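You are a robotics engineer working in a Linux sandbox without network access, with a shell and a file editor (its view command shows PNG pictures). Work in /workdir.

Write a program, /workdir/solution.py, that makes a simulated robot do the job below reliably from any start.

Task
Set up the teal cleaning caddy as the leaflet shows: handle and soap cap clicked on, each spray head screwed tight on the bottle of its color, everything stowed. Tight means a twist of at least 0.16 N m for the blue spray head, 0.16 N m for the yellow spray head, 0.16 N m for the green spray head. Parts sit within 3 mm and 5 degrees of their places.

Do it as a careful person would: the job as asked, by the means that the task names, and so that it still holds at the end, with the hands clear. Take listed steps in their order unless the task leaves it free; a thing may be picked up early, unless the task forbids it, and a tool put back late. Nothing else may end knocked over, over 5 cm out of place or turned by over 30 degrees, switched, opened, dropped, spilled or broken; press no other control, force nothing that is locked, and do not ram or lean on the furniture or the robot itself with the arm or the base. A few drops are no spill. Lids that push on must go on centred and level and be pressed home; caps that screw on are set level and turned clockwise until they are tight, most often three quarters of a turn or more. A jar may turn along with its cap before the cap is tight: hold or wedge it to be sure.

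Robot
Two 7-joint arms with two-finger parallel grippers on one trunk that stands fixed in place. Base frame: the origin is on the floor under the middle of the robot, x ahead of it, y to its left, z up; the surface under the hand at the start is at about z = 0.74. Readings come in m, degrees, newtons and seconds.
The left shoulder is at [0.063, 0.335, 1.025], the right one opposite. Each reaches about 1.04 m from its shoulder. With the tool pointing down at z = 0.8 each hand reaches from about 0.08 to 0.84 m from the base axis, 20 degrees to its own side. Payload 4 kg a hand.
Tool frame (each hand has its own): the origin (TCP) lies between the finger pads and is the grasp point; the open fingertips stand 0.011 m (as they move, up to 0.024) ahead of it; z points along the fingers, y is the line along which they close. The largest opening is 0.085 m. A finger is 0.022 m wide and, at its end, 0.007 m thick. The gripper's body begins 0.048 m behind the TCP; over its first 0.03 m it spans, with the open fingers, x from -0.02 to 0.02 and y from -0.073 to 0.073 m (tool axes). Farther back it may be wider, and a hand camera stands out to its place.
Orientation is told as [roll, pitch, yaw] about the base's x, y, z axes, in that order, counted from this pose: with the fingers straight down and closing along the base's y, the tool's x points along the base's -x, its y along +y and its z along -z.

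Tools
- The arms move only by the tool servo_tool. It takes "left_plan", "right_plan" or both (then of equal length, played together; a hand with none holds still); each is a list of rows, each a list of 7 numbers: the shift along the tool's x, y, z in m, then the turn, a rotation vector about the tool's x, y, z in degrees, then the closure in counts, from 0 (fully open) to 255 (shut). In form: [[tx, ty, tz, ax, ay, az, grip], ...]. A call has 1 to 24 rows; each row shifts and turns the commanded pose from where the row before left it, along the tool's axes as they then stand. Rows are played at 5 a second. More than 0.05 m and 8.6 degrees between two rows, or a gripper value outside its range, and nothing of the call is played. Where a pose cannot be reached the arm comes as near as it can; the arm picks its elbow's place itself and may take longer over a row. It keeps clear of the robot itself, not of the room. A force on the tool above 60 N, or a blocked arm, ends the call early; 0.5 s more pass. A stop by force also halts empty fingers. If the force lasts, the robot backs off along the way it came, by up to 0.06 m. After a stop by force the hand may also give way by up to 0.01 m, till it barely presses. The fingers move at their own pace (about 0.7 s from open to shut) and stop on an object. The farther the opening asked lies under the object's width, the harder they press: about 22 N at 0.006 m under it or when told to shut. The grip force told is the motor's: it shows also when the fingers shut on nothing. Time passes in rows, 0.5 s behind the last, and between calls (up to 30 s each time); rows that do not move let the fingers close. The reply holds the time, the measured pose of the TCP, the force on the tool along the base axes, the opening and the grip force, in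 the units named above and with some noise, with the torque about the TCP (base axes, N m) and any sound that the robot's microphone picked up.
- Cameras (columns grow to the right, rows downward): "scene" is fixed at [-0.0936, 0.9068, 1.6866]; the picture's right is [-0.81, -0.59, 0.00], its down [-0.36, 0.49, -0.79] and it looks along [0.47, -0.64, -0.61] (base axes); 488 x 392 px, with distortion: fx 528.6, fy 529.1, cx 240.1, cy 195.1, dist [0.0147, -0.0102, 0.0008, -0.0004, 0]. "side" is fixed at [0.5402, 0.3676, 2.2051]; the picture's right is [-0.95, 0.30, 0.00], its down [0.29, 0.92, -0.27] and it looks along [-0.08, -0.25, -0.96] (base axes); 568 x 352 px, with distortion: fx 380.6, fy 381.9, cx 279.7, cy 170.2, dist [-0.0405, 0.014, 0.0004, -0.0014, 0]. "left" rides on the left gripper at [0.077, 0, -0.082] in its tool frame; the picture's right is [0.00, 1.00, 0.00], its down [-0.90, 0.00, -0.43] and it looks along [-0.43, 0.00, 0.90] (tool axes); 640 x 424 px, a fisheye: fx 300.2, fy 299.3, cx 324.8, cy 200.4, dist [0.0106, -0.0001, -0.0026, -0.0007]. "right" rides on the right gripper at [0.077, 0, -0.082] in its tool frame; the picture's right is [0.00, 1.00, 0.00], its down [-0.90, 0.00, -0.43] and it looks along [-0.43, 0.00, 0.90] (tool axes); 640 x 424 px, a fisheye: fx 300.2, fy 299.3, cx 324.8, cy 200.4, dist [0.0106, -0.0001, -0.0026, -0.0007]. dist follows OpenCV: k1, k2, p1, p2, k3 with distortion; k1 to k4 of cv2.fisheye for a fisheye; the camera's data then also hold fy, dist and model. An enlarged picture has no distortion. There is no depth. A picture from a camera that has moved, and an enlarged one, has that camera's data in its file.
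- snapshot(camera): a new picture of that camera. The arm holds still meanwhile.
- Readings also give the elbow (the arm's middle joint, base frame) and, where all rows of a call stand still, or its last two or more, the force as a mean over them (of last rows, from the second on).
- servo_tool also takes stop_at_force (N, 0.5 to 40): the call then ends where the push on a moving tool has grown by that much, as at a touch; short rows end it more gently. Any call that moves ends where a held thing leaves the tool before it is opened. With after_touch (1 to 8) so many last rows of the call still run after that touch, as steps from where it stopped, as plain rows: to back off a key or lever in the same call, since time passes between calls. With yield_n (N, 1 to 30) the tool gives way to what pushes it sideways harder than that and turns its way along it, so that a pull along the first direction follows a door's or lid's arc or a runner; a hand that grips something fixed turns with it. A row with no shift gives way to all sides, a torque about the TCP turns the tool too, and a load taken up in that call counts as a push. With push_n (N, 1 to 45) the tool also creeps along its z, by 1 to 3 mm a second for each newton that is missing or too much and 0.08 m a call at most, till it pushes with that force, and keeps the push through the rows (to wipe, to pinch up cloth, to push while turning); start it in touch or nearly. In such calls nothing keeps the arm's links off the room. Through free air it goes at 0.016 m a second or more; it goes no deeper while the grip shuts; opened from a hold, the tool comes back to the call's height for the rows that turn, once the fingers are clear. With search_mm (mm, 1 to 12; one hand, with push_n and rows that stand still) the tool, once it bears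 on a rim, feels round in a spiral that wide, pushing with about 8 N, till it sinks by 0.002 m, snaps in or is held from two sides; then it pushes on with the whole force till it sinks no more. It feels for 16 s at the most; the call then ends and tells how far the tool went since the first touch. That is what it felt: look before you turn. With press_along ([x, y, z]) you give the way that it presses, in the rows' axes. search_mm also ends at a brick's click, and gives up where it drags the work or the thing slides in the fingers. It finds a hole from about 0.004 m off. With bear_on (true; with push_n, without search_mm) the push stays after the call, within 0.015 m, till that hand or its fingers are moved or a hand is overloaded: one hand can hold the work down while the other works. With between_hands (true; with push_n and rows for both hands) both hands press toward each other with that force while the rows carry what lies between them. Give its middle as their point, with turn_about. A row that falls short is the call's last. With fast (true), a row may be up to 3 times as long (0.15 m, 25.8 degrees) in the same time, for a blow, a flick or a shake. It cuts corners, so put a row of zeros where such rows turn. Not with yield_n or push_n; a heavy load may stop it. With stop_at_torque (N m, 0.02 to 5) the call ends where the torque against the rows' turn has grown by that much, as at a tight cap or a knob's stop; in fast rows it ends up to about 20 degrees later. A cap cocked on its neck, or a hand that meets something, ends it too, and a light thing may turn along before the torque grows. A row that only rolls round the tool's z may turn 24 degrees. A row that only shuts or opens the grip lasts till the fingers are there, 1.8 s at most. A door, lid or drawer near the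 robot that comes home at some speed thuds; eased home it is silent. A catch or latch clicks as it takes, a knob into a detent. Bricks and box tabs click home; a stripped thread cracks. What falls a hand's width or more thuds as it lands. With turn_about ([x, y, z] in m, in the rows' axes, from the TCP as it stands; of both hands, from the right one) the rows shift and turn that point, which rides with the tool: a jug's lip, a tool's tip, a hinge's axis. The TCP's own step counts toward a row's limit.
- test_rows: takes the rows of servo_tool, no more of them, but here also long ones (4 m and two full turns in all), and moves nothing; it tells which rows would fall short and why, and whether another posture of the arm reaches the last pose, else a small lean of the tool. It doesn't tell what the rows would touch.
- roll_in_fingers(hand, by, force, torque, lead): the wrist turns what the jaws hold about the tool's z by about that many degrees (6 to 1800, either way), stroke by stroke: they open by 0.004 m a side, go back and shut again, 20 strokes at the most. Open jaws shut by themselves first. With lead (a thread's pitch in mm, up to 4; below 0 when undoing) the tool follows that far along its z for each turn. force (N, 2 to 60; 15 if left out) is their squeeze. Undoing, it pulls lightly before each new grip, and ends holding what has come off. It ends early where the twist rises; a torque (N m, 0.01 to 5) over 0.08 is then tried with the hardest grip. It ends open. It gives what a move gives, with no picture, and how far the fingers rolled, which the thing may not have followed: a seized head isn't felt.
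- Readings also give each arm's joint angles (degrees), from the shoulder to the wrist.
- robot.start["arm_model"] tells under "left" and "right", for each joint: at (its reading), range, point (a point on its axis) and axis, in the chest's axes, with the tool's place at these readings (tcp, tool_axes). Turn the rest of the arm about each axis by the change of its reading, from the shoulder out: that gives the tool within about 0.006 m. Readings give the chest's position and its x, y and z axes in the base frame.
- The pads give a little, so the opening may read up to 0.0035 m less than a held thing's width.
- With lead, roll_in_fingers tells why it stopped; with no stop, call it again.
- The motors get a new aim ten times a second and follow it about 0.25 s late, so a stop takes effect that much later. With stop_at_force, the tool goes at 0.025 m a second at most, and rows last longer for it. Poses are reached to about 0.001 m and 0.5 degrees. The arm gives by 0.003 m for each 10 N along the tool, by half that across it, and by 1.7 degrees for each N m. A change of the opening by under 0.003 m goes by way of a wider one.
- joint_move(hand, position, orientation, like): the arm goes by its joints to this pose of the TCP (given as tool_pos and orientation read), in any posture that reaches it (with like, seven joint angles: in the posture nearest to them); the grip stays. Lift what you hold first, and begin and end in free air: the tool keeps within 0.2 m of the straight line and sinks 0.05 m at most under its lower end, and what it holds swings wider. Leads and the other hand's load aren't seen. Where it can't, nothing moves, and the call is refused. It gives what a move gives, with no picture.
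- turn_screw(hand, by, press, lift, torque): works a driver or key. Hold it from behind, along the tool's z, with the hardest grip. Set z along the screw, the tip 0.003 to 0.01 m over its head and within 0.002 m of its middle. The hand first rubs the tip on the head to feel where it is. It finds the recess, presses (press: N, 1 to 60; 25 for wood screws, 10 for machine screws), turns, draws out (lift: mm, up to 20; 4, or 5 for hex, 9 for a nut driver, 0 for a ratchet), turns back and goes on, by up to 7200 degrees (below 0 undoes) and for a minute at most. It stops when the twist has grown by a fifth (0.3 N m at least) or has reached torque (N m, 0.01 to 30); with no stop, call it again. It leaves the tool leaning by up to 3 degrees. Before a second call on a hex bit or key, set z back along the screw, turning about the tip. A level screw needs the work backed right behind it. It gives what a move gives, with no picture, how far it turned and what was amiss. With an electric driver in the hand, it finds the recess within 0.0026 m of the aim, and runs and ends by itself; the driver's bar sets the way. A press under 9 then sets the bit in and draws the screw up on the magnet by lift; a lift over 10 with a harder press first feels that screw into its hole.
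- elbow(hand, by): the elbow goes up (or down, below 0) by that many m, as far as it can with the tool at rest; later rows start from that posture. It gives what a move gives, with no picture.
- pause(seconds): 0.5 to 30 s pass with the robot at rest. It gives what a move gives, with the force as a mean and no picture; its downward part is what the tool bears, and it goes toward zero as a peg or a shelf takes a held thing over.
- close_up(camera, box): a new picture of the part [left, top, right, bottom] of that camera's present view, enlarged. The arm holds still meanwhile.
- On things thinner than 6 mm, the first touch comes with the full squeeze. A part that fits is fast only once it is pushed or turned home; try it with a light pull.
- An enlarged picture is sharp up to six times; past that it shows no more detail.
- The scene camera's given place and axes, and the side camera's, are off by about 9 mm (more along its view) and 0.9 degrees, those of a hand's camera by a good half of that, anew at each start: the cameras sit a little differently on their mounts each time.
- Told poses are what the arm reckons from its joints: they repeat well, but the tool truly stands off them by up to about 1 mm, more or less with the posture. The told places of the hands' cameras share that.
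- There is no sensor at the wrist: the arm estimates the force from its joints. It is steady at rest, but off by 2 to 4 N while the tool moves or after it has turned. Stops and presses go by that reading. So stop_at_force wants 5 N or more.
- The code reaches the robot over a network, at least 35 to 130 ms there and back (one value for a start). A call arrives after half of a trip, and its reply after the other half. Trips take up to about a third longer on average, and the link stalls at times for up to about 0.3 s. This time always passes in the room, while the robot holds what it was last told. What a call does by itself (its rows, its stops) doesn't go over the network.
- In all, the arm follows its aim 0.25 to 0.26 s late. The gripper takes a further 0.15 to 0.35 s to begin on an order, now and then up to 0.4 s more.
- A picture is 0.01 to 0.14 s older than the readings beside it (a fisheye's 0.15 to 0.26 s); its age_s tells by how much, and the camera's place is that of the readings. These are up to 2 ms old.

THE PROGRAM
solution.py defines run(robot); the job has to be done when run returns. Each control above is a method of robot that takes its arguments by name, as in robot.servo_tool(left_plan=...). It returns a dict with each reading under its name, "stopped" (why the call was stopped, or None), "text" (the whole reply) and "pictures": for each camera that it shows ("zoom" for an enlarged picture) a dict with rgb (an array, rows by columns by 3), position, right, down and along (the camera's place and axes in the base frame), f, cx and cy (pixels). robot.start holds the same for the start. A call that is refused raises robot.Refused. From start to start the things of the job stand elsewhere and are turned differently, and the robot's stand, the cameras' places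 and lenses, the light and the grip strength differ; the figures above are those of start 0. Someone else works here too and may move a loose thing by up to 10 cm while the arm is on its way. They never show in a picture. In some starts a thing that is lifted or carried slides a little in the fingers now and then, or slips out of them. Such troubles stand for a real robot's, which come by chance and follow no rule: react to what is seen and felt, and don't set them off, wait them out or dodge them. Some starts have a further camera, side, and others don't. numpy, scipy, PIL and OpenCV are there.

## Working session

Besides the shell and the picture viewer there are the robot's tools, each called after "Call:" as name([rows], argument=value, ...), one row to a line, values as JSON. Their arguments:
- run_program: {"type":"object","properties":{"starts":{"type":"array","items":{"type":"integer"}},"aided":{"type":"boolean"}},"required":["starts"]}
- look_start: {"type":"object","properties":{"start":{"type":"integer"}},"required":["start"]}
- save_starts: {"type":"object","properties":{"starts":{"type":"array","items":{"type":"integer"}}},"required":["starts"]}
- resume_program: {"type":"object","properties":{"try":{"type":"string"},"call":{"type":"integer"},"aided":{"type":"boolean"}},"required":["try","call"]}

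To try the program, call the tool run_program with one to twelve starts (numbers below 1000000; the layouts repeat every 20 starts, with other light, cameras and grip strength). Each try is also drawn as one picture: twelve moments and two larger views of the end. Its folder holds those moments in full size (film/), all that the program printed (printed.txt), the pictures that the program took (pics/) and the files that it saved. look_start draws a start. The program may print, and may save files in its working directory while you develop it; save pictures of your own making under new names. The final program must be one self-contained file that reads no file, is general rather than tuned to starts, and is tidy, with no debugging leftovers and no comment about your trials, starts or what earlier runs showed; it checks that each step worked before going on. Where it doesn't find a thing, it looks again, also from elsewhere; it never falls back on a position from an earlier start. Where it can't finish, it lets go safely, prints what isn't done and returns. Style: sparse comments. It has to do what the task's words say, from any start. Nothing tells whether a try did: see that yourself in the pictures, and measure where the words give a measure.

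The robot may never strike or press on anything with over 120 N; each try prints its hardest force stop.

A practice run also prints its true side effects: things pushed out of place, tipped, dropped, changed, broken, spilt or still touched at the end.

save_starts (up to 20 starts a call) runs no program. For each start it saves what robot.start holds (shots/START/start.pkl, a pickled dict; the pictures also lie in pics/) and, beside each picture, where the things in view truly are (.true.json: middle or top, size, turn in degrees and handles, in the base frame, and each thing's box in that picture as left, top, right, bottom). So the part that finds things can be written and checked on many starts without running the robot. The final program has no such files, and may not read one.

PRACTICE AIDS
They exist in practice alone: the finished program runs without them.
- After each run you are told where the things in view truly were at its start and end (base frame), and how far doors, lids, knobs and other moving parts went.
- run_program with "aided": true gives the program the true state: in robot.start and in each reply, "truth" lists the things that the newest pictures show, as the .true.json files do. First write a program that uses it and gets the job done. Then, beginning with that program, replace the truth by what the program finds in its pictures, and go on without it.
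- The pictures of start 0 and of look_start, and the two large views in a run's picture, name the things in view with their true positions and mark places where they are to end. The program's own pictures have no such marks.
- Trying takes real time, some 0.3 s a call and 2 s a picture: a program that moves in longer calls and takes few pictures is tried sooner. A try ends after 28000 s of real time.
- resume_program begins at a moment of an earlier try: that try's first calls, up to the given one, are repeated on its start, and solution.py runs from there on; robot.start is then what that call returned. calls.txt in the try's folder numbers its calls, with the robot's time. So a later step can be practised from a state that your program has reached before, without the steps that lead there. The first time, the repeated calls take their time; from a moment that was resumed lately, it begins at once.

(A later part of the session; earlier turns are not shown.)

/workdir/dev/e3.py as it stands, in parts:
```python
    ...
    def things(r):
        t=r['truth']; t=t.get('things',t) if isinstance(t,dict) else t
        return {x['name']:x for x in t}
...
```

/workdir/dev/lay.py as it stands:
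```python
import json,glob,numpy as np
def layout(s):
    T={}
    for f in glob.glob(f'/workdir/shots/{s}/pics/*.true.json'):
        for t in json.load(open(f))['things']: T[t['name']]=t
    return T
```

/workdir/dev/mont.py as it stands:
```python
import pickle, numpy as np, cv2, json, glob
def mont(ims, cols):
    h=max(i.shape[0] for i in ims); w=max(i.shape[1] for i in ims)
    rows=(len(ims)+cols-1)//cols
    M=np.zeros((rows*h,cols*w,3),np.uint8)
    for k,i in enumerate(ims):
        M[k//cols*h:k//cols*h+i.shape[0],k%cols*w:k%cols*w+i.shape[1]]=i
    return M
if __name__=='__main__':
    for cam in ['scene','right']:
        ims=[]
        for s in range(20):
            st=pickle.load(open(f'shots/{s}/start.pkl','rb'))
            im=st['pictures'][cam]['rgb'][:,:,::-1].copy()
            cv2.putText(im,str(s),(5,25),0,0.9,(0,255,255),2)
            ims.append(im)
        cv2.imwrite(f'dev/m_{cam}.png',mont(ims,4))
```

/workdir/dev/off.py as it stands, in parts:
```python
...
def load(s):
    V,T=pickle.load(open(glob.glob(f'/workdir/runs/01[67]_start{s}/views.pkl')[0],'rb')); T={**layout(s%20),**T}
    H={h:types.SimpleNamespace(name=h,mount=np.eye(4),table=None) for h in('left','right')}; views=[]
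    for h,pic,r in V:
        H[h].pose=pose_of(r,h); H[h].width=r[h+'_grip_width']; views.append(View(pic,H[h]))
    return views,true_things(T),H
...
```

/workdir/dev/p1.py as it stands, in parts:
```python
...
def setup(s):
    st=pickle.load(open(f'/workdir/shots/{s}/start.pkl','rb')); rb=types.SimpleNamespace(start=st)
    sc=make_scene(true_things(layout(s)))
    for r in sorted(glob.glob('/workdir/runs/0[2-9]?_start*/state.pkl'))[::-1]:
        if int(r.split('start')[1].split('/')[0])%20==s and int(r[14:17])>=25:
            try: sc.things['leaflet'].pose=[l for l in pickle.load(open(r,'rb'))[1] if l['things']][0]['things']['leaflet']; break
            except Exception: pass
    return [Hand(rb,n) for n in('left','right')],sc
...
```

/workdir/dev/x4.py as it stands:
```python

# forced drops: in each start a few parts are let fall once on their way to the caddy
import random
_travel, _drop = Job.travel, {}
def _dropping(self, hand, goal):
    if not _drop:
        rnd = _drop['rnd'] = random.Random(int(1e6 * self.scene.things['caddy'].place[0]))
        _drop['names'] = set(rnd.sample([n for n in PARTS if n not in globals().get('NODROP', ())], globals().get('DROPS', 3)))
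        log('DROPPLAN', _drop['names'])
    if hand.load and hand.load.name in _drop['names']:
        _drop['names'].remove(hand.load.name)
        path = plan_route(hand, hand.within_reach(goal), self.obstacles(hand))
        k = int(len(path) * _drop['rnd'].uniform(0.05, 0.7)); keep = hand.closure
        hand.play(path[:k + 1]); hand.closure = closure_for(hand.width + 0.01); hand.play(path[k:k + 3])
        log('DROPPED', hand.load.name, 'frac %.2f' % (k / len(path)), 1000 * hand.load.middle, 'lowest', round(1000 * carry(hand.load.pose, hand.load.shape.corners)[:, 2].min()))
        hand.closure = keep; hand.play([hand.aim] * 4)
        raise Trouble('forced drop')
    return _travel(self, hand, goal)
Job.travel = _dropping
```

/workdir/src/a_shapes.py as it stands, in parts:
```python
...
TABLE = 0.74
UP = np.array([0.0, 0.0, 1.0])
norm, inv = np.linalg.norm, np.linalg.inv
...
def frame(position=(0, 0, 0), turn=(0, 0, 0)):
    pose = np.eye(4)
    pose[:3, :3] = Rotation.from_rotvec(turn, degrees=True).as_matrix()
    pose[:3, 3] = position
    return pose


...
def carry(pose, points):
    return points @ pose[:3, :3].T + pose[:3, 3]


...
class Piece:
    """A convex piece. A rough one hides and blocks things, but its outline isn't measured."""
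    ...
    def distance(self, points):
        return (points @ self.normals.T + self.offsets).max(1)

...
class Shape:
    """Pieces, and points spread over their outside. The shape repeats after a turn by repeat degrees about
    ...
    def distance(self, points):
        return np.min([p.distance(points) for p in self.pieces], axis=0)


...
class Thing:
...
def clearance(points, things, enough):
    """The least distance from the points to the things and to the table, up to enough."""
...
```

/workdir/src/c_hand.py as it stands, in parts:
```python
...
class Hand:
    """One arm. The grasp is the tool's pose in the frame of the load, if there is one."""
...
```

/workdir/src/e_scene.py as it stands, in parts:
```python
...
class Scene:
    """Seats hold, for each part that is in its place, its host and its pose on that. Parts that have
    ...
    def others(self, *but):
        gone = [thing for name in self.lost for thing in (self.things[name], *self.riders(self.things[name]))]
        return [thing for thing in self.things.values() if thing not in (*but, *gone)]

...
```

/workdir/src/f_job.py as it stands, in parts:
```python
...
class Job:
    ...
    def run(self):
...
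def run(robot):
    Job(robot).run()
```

```bash
cd /workdir; for s in 87 89; do echo "== $s"; grep -E "DROP|TROUBLE|TRUTH|REFUSED|CRASH|END|SET_ASIDE|FIND|heard: (thud|pop|crack)" runs/030_start$s/log.txt | grep -v "spray head moved.* -6\.\]"| cut -c1-130 | sed -E 's/ +/ /g' | head -40; done; echo == 90; grep -E "DROP|TROUBLE|TRUTH|REFUSED|CRASH|END|SET_ASIDE|heard: (thud|pop|crack)" runs/030_start90/log.txt | cut -c1-130 | sed -E 's/ +/ /g' | head -70
```

```text
== 87
 14 33 DROPPLAN {'bag roll', 'yellow bottle', 'green head'}
 81 175 heard: thud
 81 175 DROPPED yellow bottle frac 0.29 [512.4 168.5 999.1] lowest 930
 82 177 TROUBLE forced drop
 82 177 TROUBLE the yellow bottle isn't where it was
 84 180 FIND yellow bottle
 104 229 TROUBLE the yellow bottle has slid
 265 536 heard: thud
 265 536 DROPPED green head frac 0.60 [ 509.4 89.4 1029.2] lowest 949
 266 538 TROUBLE forced drop
 266 538 TROUBLE the green head isn't where it was
 268 541 FIND green head
 433 878 TROUBLE stopped in row 1 (left hand): the held thing left the tool; the commanded pose is now the measured one
 433 878 TROUBLE the soap isn't where it was
 436 883 FIND soap
 513 1028 DROPPED bag roll frac 0.46 [603.4 17.4 913.2] lowest 866
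 514 1030 TROUBLE forced drop
 514 1030 TROUBLE the bag roll isn't where it was
 516 1033 FIND bag roll
 573 1198 TROUBLE the caddy isn't where it was
 575 1201 FIND caddy
 652 1380 END cpu 241
== 89
 14 30 DROPPLAN {'yellow head', 'soap cap', 'bag roll'}
 170 348 TRUTH blue spray bottle moved [ 2. -4. 0.] yaw 0 tilt 0
 185 378 heard: thud
 185 378 DROPPED yellow head frac 0.18 [ 476.5 239.3 1040.1] lowest 960
 186 380 TROUBLE forced drop
 186 380 TROUBLE the yellow head isn't where it was
 188 383 FIND yellow head
 403 805 heard: thud
 403 805 DROPPED soap cap frac 0.27 [ 401.5 -102.5 859.9] lowest 850
 404 807 TROUBLE forced drop
 404 807 TROUBLE the soap cap isn't where it was
 407 812 FIND soap cap
 452 894 heard: thud
 452 894 DROPPED bag roll frac 0.30 [ 612.2 -292.8 1008.4] lowest 960
 453 896 TROUBLE forced drop
 453 896 TROUBLE the bag roll isn't where it was
 455 899 FIND bag roll
 485 999 TROUBLE the bag roll isn't where it was
 486 1001 FIND bag roll
 522 1105 TROUBLE no clear way for the right hand
 530 1128 TRUTH leaflet moved [-4. 4. 0.] yaw -1 tilt 0
 542 1158 TROUBLE the caddy isn't where it was
 543 1160 FIND caddy
 618 1336 END cpu 236
== 90
 14 29 DROPPLAN {'soap', 'bag roll', 'yellow head'}
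 60 135 TROUBLE stopped in row 8 (left hand): the held thing left the tool; the commanded pose is now the measured one
 60 135 TROUBLE the blue bottle isn't where it was
 200 399 TRUTH blue spray head moved [ 1. 0. -6.] yaw 0 tilt 0
 217 432 heard: thud
 217 432 DROPPED yellow head frac 0.50 [562.8 159.2 983. ] lowest 902
 218 434 TROUBLE forced drop
 218 434 TROUBLE the yellow head isn't where it was
 255 529 TROUBLE stopped in row 4 (left hand): the held thing left the tool; the commanded pose is now the measured one
 255 529 TROUBLE the yellow head isn't where it was
 282 604 TROUBLE the yellow head can't be taken where it seems to be
 311 696 TROUBLE the yellow head can't be taken where it seems to be
 342 795 TROUBLE the yellow head can't be taken where it seems to be
 366 884 TROUBLE the yellow head can't be taken where it seems to be
 397 980 TROUBLE the yellow head can't be taken where it seems to be
 488 1211 TRUTH green spray head moved [-1. -3. -6.] yaw 0 tilt 0
 495 1228 TROUBLE the dryer box isn't where it was
 571 1360 DROPPED soap frac 0.58 [ 674.5 17.2 1012.4] lowest 961
 572 1362 TROUBLE forced drop
 572 1362 TROUBLE the soap isn't where it was
 576 1371 TRUTH green spray bottle moved [-2. 16. 3.] yaw -9 tilt 21
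 576 1371 TRUTH green spray head moved [-4. 29. 0.] yaw -7 tilt 21
 630 1547 TRUTH cleaning caddy moved [-87. -15. 147.] yaw 11 tilt 24
 630 1547 TRUTH blue spray bottle moved [-61. -45. 113.] yaw 2 tilt 42
 630 1547 TRUTH yellow spray bottle moved [-79. -43. 147.] yaw 12 tilt 24
 630 1547 TRUTH green spray bottle moved [-97. -52. 193.] yaw 12 tilt 2
 630 1547 TRUTH dryer sheet box moved [-68. -5. 104.] yaw 11 tilt 24
 630 1547 TRUTH eraser pad moved [-78. -12. 129.] yaw 10 tilt 28
 630 1547 TRUTH caddy handle moved [-79. -36. 142.] yaw 11 tilt 24
 630 1547 TRUTH blue spray head moved [-53. -69. 107.] yaw 13 tilt 42
 635 1557 TRUTH cleaning caddy moved [102. 37. -69.] yaw -3 tilt 24
 635 1557 TRUTH blue spray bottle moved [ 96. 39. -69.] yaw -3 tilt 42
 635 1557 TRUTH yellow spray bottle moved [100. 39. -70.] yaw -3 tilt 24
 635 1557 TRUTH green spray bottle moved [104. 40. -69.] yaw -3 tilt 2
 635 1557 TRUTH dryer sheet box moved [ 98. 33. -68.] yaw -4 tilt 24
 635 1557 TRUTH eraser pad moved [100. 34. -68.] yaw -2 tilt 27
 635 1557 TRUTH caddy handle moved [100. 37. -69.] yaw -3 tilt 24
 635 1557 TRUTH blue spray head moved [ 94. 38. -70.] yaw -3 tilt 42
 635 1557 TROUBLE the caddy isn't where it was
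 642 1571 TRUTH cleaning caddy moved [-142. 462. 106.] yaw 30 tilt 24
 642 1571 TRUTH blue spray bottle moved [-81. 462. 108.] yaw 31 tilt 42
 642 1571 TRUTH yellow spray bottle moved [-123. 446. 108.] yaw 31 tilt 24
 642 1571 TRUTH green spray bottle moved [-166. 428. 107.] yaw 31 tilt 2
 642 1571 TRUTH dryer sheet box moved [-107. 506. 105.] yaw 30 tilt 24
 642 1571 TRUTH eraser pad moved [-134. 495. 105.] yaw 30 tilt 27
 642 1571 TRUTH caddy handle moved [-131. 470. 106.] yaw 30 tilt 24
 642 1571 TRUTH blue spray head moved [-68. 463. 109.] yaw 31 tilt 42
 668 1642 SET_ASIDE left
 673 1677 heard: thud
 674 1679 TROUBLE stopped in row 5 (left hand): the arm was blocked (arm near the robot's body); the commanded pose is now the me
 678 1686 heard: thud, thud
 686 1706 TRUTH cleaning caddy moved [-108. 2. -184.] yaw 15 tilt 0
 686 1706 TRUTH blue spray bottle moved [ -95. 18. -148.] yaw 9 tilt 19
 686 1706 TRUTH yellow spray bottle moved [-118. 6. -184.] yaw -16 tilt 0
 686 1706 TRUTH green spray bottle moved [ -663. 78. -1020.] yaw -48 tilt 90
 686 1706 TRUTH dryer sheet box moved [-103. 26. -140.] yaw 15 tilt 0
 686 1706 TRUTH eraser pad moved [-118. 22. -163.] yaw 15 tilt 13
 686 1706 TRUTH caddy handle moved [-126. 16. -179.] yaw 15 tilt 0
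 686 1706 TRUTH blue spray head moved [-103. 29. -140.] yaw -1 tilt 19
 886 2287 SET_ASIDE left
 956 2493 TRUTH blue spray bottle moved [ 54. -348. 193.] yaw -34 tilt 1
 964 2508 TRUTH blue spray bottle moved [-62. 358. -68.] yaw 49 tilt 0
 972 2520 TRUTH blue spray bottle moved [ -7. -5. -106.] yaw 0 tilt 1
 978 2527 TRUTH blue spray bottle moved [ 0. 0. -22.] yaw 0 tilt 0
1009 2606 TRUTH blue spray bottle moved [ 0. -4. 0.] yaw 7 tilt 0
1009 2606 TRUTH blue spray head moved [-1. -4. 0.] yaw 0 tilt 0
1031 2665 SET_ASIDE left
1078 2803 SET_ASIDE left
1125 2945 SET_ASIDE left
1172 3079 SET_ASIDE left
```

View /workdir/runs/030_start90/film.png

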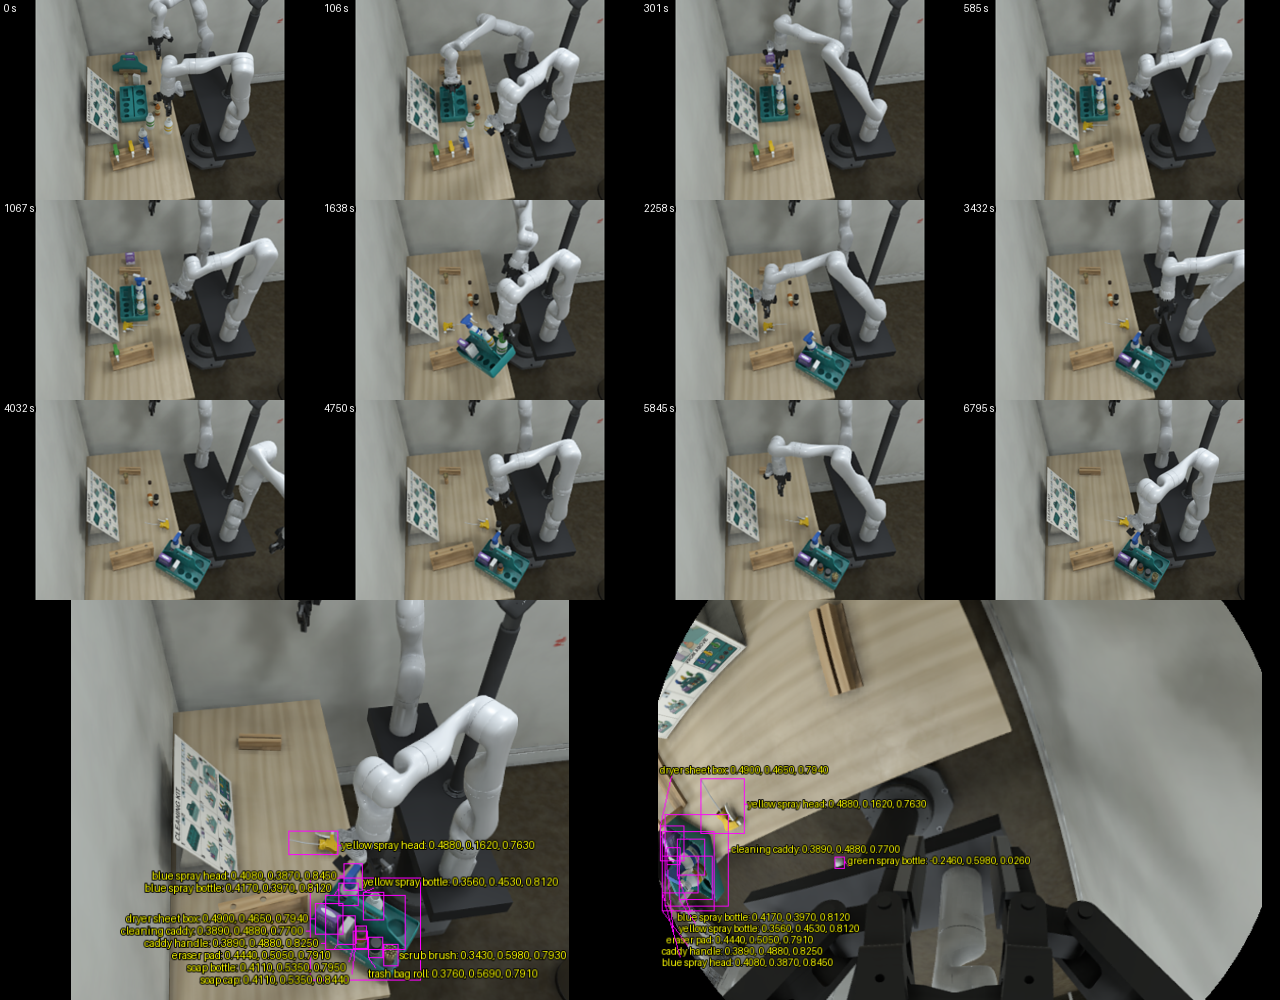

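```bash
cd /workdir && g(){ awk -v a=$2 -v b=$3 '$1>=a && $1<=b' runs/030_start$1/log.txt | grep -vE "${4:-note|travel|PARK}" | cut -c1-165 | sed -E 's/ +/ /g'; echo; }; g 90 238 283 "note|PARK|measure (cad|han|blue|green|dry|era|soap|bag|bru|yellow b)"; g 90 565 640 "PARK|travel|TRUTH|measure (han|blue|dry|era|bag|bru|yellow|soap c)"
```

```text
 239 487 travel left [ 492.8 299.8 1082.1] -> None [ 26. 7. 33. 96. -14. 66. -140.]
 242 498 travel left [ 579.7 163.2 1063.5] -> None [ 11. 33. -17. 59. 13. 88. 109.]
 243 498 search yellow head [ 0. 0. 860.] -> (yellow head 0.1552) 
 243 498 search_fallen yellow head -> (yellow head 0.7319) 
 243 498 seek yellow head -> True err [ 0.1 0.4 -1.2] yaw -0.4 tilt 100.6/100
 243 498 FIT yellow head
 243 498 plan_move yellow head 0.109 0.02 -> (inf None) 
 243 498 plan_move yellow head 0.025 0.02 -> (27.04 left pitch 13 w 80 open 85 roll 6) 
 246 517 travel left [707.4 213.7 826.7] -> None [ 15. 50. 9. 73. -11. 45. 2.]
 247 517 measure yellow head 0.3 -> (0.5584 183) by [-2.2 -0.1 -0.5] 0.4 err [-2. 0.4 -1.5] yaw -0.7 tilt 101.2/100
 249 522 feel left [705.1 211.3 755.5] 10 -> False z 755.4 lag [ 1.1 -0. -0.1] w 85.1/0 F [-0.4 -1.6 -0.2]
 252 524 measure yellow head 0.3 -> (0.3127 185) by [-0.6 -0.1 0.1] 0.0 err [-2.5 0.3 -1.3] yaw -0.9 tilt 101.1/100
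 253 526 jaws left 0 -> None z 755.9 lag [ 0.4 -0.3 0.4] w 80.6/33 F [0.2 0.6 2.5]
 255 529 stopped: stopped in row 4 (left hand): the held thing left the tool
 255 529 TROUBLE stopped in row 4 (left hand): the held thing left the tool; the commanded pose is now the measured one
 255 529 RECOVER 
 255 529 TROUBLE the yellow head isn't where it was
 256 530 jaws left 0.012 -> None z 786.3 lag [0.6 1.2 0.5] w 11.8/0 F [1.8 0.9 2.3]
 258 533 FIND yellow head
 260 539 travel left [ 655. 289.1 1063.5] -> None [ 10. 44. 26. 40. -22. 100. -70.]
 263 547 travel left [ 614.8 139.4 1063.5] -> None [19. 41. -6. 44. 8. 96. 82.]
 268 558 travel left [ 493.3 296. 1082.1] -> None [ 33. 7. 40. 96. -16. 66. -139.]
 269 558 search yellow head [ 0. 0. 860.] -> (yellow head 0.1429) 
 269 558 search_fallen yellow head -> (yellow head 0.6958) 
 269 558 seek yellow head -> True err [ 0.6 -0.5 -1.8] yaw -1.0 tilt 100.3/100
 270 572 travel left [ 650.6 267.4 1063.5] -> None [ 13. 43. 26. 41. -21. 99. -72.]
 273 579 travel left [ 610.5 117.7 1063.5] -> None [21. 42. -6. 42. 8. 97. 80.]
 277 591 travel left [ 376.4 339.3 1103.8] -> None [ 1. -15. 18. 115. -18. 62. -127.]
 281 604 travel left [ 575.8 137.7 1063.5] -> None [ 21. 33. -4. 59. 6. 87. 111.]
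 282 604 search yellow head [ 0. 0. 860.] -> (yellow head 0.1546) 
 282 604 search_fallen yellow head -> (yellow head 0.6502) 
 282 604 seek yellow head -> True err [ 0.6 -0.1 -1.1] yaw -1.2 tilt 101.0/100
 282 604 FIT yellow head
 282 604 plan_move yellow head 0.109 0.072 -> (inf None) 
 282 604 plan_move yellow head 0.025 0.072 -> (inf None) 
 282 604 TROUBLE the yellow head can't be taken where it seems to be
 282 604 RECOVER 
 282 604 FIND yellow head

 566 1351 measure soap 0.3 -> (0.516 186) by [-0.1 0.1 -0. ] -0.0 err [-0.8 -0. -0.5] yaw 0.0 tilt 0.0/0
 567 1353 jaws left 0 -> None z 855.1 lag [ 0.2 -0.3 0.3] w 17.5/33 F [-0.4 0.4 0.9]
 571 1360 DROPPED soap frac 0.58 [ 674.5 17.2 1012.4] lowest 961
 572 1362 TROUBLE forced drop
 572 1362 RECOVER 
 572 1362 TROUBLE the soap isn't where it was
 573 1364 jaws left 0.012 -> None z 1076.8 lag [0. 0. 0.] w 12.2/0 F [0.3 0.6 0.8]
 574 1365 FIND soap
 586 1398 measure caddy -> (0.6052 718) by [-0.5 0.2 -0.1] -0.2 err [-1.1 0.1 -0.2] yaw -0.1 tilt 0.0/0
 586 1398 measure green head -> (0.09548 259) by [0. 0. 0.] 0.0 err [ 3.4 -28.6 0.3] yaw 6.6 tilt 0.0/21
 586 1398 search green head [ 0. 0. 860.] -> (green head 0.4044) 
 586 1398 search_fallen green head -> (green head 0.7399) 
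 586 1398 note green head [573.2 122.6 864.4] -> None seated False fast False
 586 1398 seek green head -> True err [-0.5 -0.2 -0.3] yaw 0.3 tilt 21.2/21
 598 1443 search green head [ 0. 0. 860.] -> (green head 0.3483) 
 598 1443 search_fallen green head -> (green head 0.7363) 
 598 1443 note green head [573.5 122.7 864.2] -> None seated False fast False
 598 1443 seek green head -> True err [-0.1 0.1 -0.7] yaw 0.0 tilt 20.8/21
 598 1443 search soap [ 0. 0. 740.] -> (soap 0.2162) 
 598 1443 search_fallen soap -> (soap 0.6088) 
 598 1443 note soap [504.4 -63. 756.8] -> None seated False fast False
 598 1443 seek soap -> True err [-1. 1. -1.5] yaw 0.0 tilt 90.3/90
 612 1501 search soap [ 0. 0. 740.] -> (soap 0.2127) 
 612 1501 search_fallen soap -> (soap 0.617) 
 612 1501 note soap [505.1 -63.9 758.4] -> None seated False fast False
 612 1501 seek soap -> True err [-0.7 0.1 -1. ] yaw 0.0 tilt 91.5/90
 612 1501 FIT green head
 612 1501 plan_move green head 0.109 0.124 -> (0.858 left pitch 21 w 19 open 49 roll -16) 
 617 1525 measure green head 0.3 -> (0.6772 142) by [-0. -0.3 -0.2] -0.0 err [-0.2 -0.3 -0.8] yaw -0.1 tilt 21.0/21
 619 1529 feel left [570.7 140.9 912.9] 10 -> False z 912.5 lag [-0.3 0.1 -0.4] w 50.2/0 F [-1.1 -0.4 -0.3]
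 621 1530 measure green head 0.3 -> (0.5836 169) by [-0.3 -0.3 -0.2] 0.4 err [-0.3 -0.7 -1.1] yaw 0.5 tilt 21.3/21
 622 1532 jaws left 0 -> None z 912.8 lag [-0.2 0.1 -0.1] w 19.8/33 F [-0.6 -0.1 -0.4]
 632 1551 check_load left -> None err [ 0.1 -1.2 -1.4] yaw -0.1 tilt 0.1/1
 632 1551 inspect left -> 0.543 green head base [ 0.5 -0. -1.1] turn [ 0.1 -0.8 0. ] err [ 0.3 -1.1 -0.2] yaw -0.1 tilt 0.7/1
 635 1557 measure caddy 0.42 -> (0.09167 289) by [0. 0. 0.] -0.0 err [-16.1 -21.9 -78.2] yaw -8.1 tilt 0.0/24
 635 1557 TROUBLE the caddy isn't where it was
 635 1557 RECOVER 
 636 1558 FIND caddy
```

```bash
cd /workdir && grep -E "DROP|TROUBLE|TRUTH|REFUSED|CRASH|END|SET_ASIDE|heard: (thud|pop|crack)" runs/030_start91/log.txt | grep -v "spray head moved.* -6\.\]" | cut -c1-120 | sed -E 's/ +/ /g' | head -50; grep -c "FIND" runs/030_start91/log.txt
```

```text
 14 28 DROPPLAN {'brush', 'dryer box', 'yellow bottle'}
 78 164 heard: thud
 78 164 DROPPED yellow bottle frac 0.41 [518.1 119.4 999.6] lowest 930
 79 166 TROUBLE forced drop
 79 166 TROUBLE the yellow bottle isn't where it was
 379 946 heard: thud
 379 946 DROPPED dryer box frac 0.57 [ 519.7 151. 1009.3] lowest 958
 380 948 TROUBLE forced drop
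 380 948 TROUBLE the dryer box isn't where it was
 384 956 TRUTH eraser pad moved [-127. -96. -762.] yaw 125 tilt 90
 439 1108 TROUBLE the dryer box can't be taken where it seems to be
 726 1912 TROUBLE stopped in row 14 (right hand): the held thing left the tool; the commanded pose is now the measured 
 726 1912 TROUBLE the bag roll isn't where it was
 769 2023 REFUSED joint_move it found no way there; nothing moved
 799 2083 heard: thud
 799 2083 DROPPED brush frac 0.22 [ 704.1 -18.1 1009.3] lowest 959
 800 2085 TROUBLE forced drop
 800 2085 TROUBLE the brush isn't where it was
 826 2171 TROUBLE the brush can't be taken where it seems to be
 852 2276 TROUBLE the brush can't be taken where it seems to be
 882 2393 TROUBLE the brush can't be taken where it seems to be
 911 2512 TROUBLE the brush can't be taken where it seems to be
 938 2630 TROUBLE the brush can't be taken where it seems to be
 960 2739 TROUBLE the brush can't be taken where it seems to be
1262 3787 TROUBLE the brush can't be taken where it seems to be
1286 3903 TROUBLE the brush can't be taken where it seems to be
1311 4010 TROUBLE the brush can't be taken where it seems to be
1336 4112 TROUBLE the brush can't be taken where it seems to be
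1364 4223 TROUBLE the brush can't be taken where it seems to be
1396 4350 TROUBLE the brush can't be taken where it seems to be
1426 4463 TROUBLE the brush can't be taken where it seems to be
1456 4601 END cpu 1618
34
```

```bash
cd /workdir && g(){ awk -v a=$2 -v b=$3 '$1>=a && $1<=b' runs/030_start$1/log.txt | grep -E "${4:-seek|plan_move|inspect|SET_AS|jaws .* 0 |TROUB|STOP|stopped: .*left the|FIT}" | cut -c1-150 | sed -E 's/ +/ /g; s/lag.* w / w /; s/ F .*//'; echo; }; g 87 82 125; g 87 266 325; g 87 428 470; g 87 514 570;  g 89 186 260; g 89 404 445; g 89 453 540; g 90 54 85; g 91 380 470; g 91 720 790
```

```text
 82 177 TROUBLE forced drop
 82 177 TROUBLE the yellow bottle isn't where it was
 92 195 seek yellow bottle -> True err [-0.7 0.2 0.2] yaw 0.0 tilt 0.0/0
 92 195 FIT yellow bottle
 92 195 plan_move yellow bottle 0.036 0.02 -> (0.101 left pitch 0 w 27 open 57 roll 5) 
 100 222 jaws left 0 -> None z 881.3  w 25.1/20
 104 229 TROUBLE the yellow bottle has slid
 106 233 FIT yellow bottle
 112 246 inspect left -> 0.7332 yellow bottle base [ 1.3 -0.1 4.1] turn [ 0.1 -0.1 -0. ] err [ 0.1 -0.4 1.8] yaw 0.0 tilt 0.2/1
 125 265 FIT green bottle
 125 265 plan_move green bottle 0.036 0.02 -> (0.2848 left pitch 8 w 27 open 57 roll 6) 

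 266 538 TROUBLE forced drop
 266 538 TROUBLE the green head isn't where it was
 278 559 seek green head -> True err [ 0.2 -0.9 -1.1] yaw 0.9 tilt 99.0/100
 292 599 seek green head -> True err [-0.7 -0.6 0.4] yaw -0.2 tilt 99.4/100
 292 599 FIT green head
 292 599 plan_move green head 0.109 0.02 -> (8.135 right pitch 41 w 80 open 85 roll 33) 
 300 623 jaws right 0 -> None z 757.6  w 80.5/21
 309 642 inspect right -> 0.557 green head base [ 2.2 -0.1 -1.3] turn [0.1 1.4 0. ] err [-0.3 -0.3 0.1] yaw -1.1 tilt 1.4/1

 430 876 jaws left 0 -> None z 855.4  w 17.5/21
 433 878 stopped: stopped in row 1 (left hand): the held thing left the tool
 433 878 TROUBLE stopped in row 1 (left hand): the held thing left the tool; the commanded pose is now the measured one
 433 878 TROUBLE the soap isn't where it was
 447 902 seek soap -> True err [-0.2 -0.4 -0.1] yaw 0.0 tilt 0.0/0
 447 902 FIT soap
 447 902 plan_move soap 0.036 0.02 -> (0.5596 left pitch 8 w 18 open 48 roll -1) 
 459 942 jaws left 0 -> None z 855.3  w 17.5/20

 514 1030 TROUBLE forced drop
 514 1030 TROUBLE the bag roll isn't where it was
 529 1067 seek bag roll -> True err [-0.7 1. -0.3] yaw 0.0 tilt 90.2/90
 545 1121 seek bag roll -> True err [-0.4 -0.6 0.2] yaw 0.0 tilt 90.8/90
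 545 1121 FIT bag roll
 545 1121 plan_move bag roll 0.036 0.02 -> (3.444 right pitch 35 w 34 open 64 roll 121) 
 555 1157 jaws right 0 -> None z 765.5  w 33.5/20
 563 1175 inspect right -> 0.6132 bag roll base [-0.8 -0.1 0.6] turn [ 0. -1.5 -0. ] err [0.1 0.7 0.6] yaw 0.0 tilt 1.6/2

 186 380 TROUBLE forced drop
 186 380 TROUBLE the yellow head isn't where it was
 198 403 seek yellow head -> True err [-0.2 -0.5 0.4] yaw 0.9 tilt 0.0/0
 198 403 FIT yellow head
 198 403 plan_move yellow head 0.109 0.112 -> (0.7971 left pitch 8 w 19 open 49 roll 98) 
 206 423 jaws left 0 -> None z 913.0  w 19.6/35
 235 473 jaws right 0 -> None z 914.6  w 19.6/35
 252 525 FIT green head
 252 525 plan_move green head 0.109 0.112 -> (1.345 left pitch 16 w 19 open 49 roll 104) 

 404 807 TROUBLE forced drop
 404 807 TROUBLE the soap cap isn't where it was
 417 829 seek soap cap -> True err [0.3 0.1 0. ] yaw 0.0 tilt 0.0/0
 417 829 FIT soap cap
 417 829 plan_move soap cap 0.012 0.02 -> (0.9479 right pitch 0 w 26 open 56 roll -23) 
 424 854 jaws right 0 -> None z 767.8  w 25.6/35
 441 873 FIT bag roll
 441 873 plan_move bag roll 0.036 0.02 -> (0.467 right pitch 8 w 34 open 64 roll 1) 

 453 896 TROUBLE forced drop
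 453 896 TROUBLE the bag roll isn't where it was
 464 919 seek bag roll -> True err [0.1 0.7 1. ] yaw 0.0 tilt 94.8/90
 477 963 seek bag roll -> True err [0.6 0.9 0.1] yaw 0.0 tilt 88.9/90
 477 963 FIT bag roll
 477 963 plan_move bag roll 0.036 0.138 -> (inf None) 
 477 963 plan_move bag roll 0.025 0.138 -> (27.02 right pitch 41 w 35 open 47 roll -61) 
 485 999 TROUBLE the bag roll isn't where it was
 498 1030 seek bag roll -> True err [0.3 0.8 1.3] yaw 0.0 tilt 88.3/90
 509 1073 seek bag roll -> True err [0.1 0.4 0.1] yaw 0.0 tilt 93.1/90
 509 1073 FIT bag roll
 509 1073 plan_move bag roll 0.036 0.138 -> (3.581 right pitch 37 w 34 open 64 roll 110) 
 519 1102 jaws right 0 -> None z 767.9  w 33.6/35
 522 1105 TROUBLE no clear way for the right hand
 524 1110 FIT bag roll
 532 1132 inspect right -> 0.6597 bag roll base [-1.6 -0. 1.3] turn [ 0. -2.6 -0. ] err [ 0.6 -0.2 1.8] yaw 0.0 tilt 2.3/177

 57 131 jaws left 0 -> None z 881.0  w 25.8/33
 60 135 stopped: stopped in row 8 (left hand): the held thing left the tool
 60 135 TROUBLE stopped in row 8 (left hand): the held thing left the tool; the commanded pose is now the measured one
 60 135 TROUBLE the blue bottle isn't where it was
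 72 157 seek blue bottle -> True err [-0.3 0.4 0. ] yaw 0.0 tilt 0.0/0
 72 157 FIT blue bottle
 72 157 plan_move blue bottle 0.036 0.02 -> (0.2491 left pitch 0 w 27 open 57 roll 4) 
 81 185 jaws left 0 -> None z 880.9  w 25.8/33

 380 948 TROUBLE forced drop
 380 948 TROUBLE the dryer box isn't where it was
 394 978 seek dryer box -> False err [115.7 302.3 254.4] yaw -43.2 tilt 0.5/90
 422 1046 seek dryer box -> True err [-0.8 0.2 -0.2] yaw -0.5 tilt 90.5/90
 439 1108 seek dryer box -> True err [0. 0.5 0.1] yaw -0.1 tilt 90.4/90
 439 1108 FIT dryer box
 439 1108 plan_move dryer box 0.036 0.108 -> (inf None) 
 439 1108 plan_move dryer box 0.025 0.108 -> (inf None) 
 439 1108 TROUBLE the dryer box can't be taken where it seems to be
 449 1157 seek dryer box -> True err [-0.1 0.7 0.1] yaw -0.0 tilt 90.3/90
 464 1204 seek dryer box -> True err [-0.4 0.7 0.4] yaw 0.1 tilt 90.1/90
 464 1204 seek eraser -> False err [127.2 96.6 762.2] yaw 53.8 tilt 0.0/90

 722 1906 jaws right 0 -> None z 835.7  w 33.6/36
 726 1912 stopped: stopped in row 14 (right hand): the held thing left the tool
 726 1912 TROUBLE stopped in row 14 (right hand): the held thing left the tool; the commanded pose is now the measured one
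 726 1912 TROUBLE the bag roll isn't where it was
 736 1931 seek bag roll -> True err [-0.9 0.6 -0.1] yaw 0.0 tilt 91.6/90
 747 1967 seek bag roll -> True err [-0.2 0.2 -0.1] yaw 0.0 tilt 91.3/90
 747 1967 FIT bag roll
 747 1967 plan_move bag roll 0.036 0.02 -> (3.889 right pitch 43 w 34 open 64 roll -17) 
 759 1998 jaws right 0 -> None z 766.9  w 33.9/36
 768 2017 inspect right -> 0.7325 bag roll base [ 4.3 -0. -0.9] turn [0. 2.4 0. ] err [-0.2 1.1 0.8] yaw 0.0 tilt 2.3/178
 783 2043 FIT brush
 783 2043 plan_move brush 0.036 0.02 -> (0.5675 right pitch 8 w 34 open 64 roll 69) 
```

```bash
cd /workdir
cat > dev/st.py <<'E'
"""job=state('030_90',282): the Job as it stood at the first step from that call on"""
from off import *
import os
np.set_printoptions(precision=3,suppress=True,linewidth=200)
def state(run,n):
    d=glob.glob('/workdir/runs/'+run.replace('_','_start'))[0]; S,_=pickle.load(open(d+'/state.pkl','rb'))
    what,st=[s for s in S if s[1]['n']>=n][0]; print(what,st['n'])
    job=Job.__new__(Job); job.hands=[]; import off
    slab=Thing('table',frame(UP*TABLE),Shape(Piece('any',1000*st['table'],True),spacing=.03)); off.find_table=lambda v:slab
    sc=job.scene=Scene([]); sc.things={k:Thing(k,p) for k,p in st['things'].items()}; sc.lost,sc.fast=st['lost'],st['fast']
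    sc.seats,sc.racked=({k:(sc.things[h],s) for k,(h,s) in st[w].items()} for w in('seats','racked'))
    for x in st['hands']:
        h=Hand.__new__(Hand); h.__dict__.update(x); h.load=h.load and sc.things[h.load]; job.hands.append(h)
    job.__dict__.update(st['job']); return job
def top(things,extra=(),size=420,area=(.28,.95,-.35,.45)):
    k=size/(area[1]-area[0]); im=np.full((size,int(k*(area[3]-area[2])),3),200,np.uint8)
    C={'teal':(140,140,0),'blue':(255,0,0),'yellow':(0,220,220),'green':(0,160,0),'purple':(200,0,160),'orange':(0,120,255),'white':(255,255,255),'black':(30,30,30),'wood':(70,120,160),'brown':(40,60,90),'any':(150,150,150)}
    ps=sorted([(carry(t.pose,p.corners),p.colour) for t in (*things,*extra) if t.name!='walls' for p in t.shape.pieces if p.colour!='table'],key=lambda x:x[0][:,2].max())
    for c,col in ps:
        h=cv2.convexHull(np.c_[(area[3]-c[:,1])*k,(area[1]-c[:,0])*k].astype(np.int32)); cv2.fillConvexPoly(im,h,C.get(col,(180,220,230))); cv2.polylines(im,[h],True,(0,0,0),1)
    return im
E
cd dev; export OMP_NUM_THREADS=1 OPENBLAS_NUM_THREADS=1; cat > q12.py <<'E'
from st import *
ims=[]
for run,n,name in(('030_90',282,'yellow head'),('030_91',439,'dryer box'),('030_91',826,'brush'),('030_89',477,'bag roll')):
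    job=state(run,n); sc=job.scene; t=sc.things[name]; print(t.middle,t.tilt)
    for o in sc.others(t):
        c=clearance(carry(t.pose,t.shape.skin)+UP*.05*0,[o],.05) 
        d=o.shape.distance(carry(inv(o.pose)@t.pose,t.shape.skin)).min()
        if d<.05: print('   ',o.name,round(d,3))
    ims.append(top(sc.others(),size=360))
cv2.imwrite('t.png',mont(ims,2))
E
python3 q12.py
```

```text
('fit', 'yellow head') 282
[0.631 0.193 0.762] 101.02968410152849
    caddy 0.001
    leaflet 0.013
    handle 0.021
('fit', 'dryer box') 439
[ 0.404 -0.151  0.755] 90.35721661651111
    soap 0.009
    eraser -0.012
('fit', 'brush') 826
[0.658 0.043 0.757] 86.33674282032989
    caddy -0.0
    leaflet 0.043
    green head 0.03
    green bottle 0.017
('fit', 'bag roll') 477
[ 0.783 -0.304  0.757] 88.89151237299683
    leaflet -0.002
```

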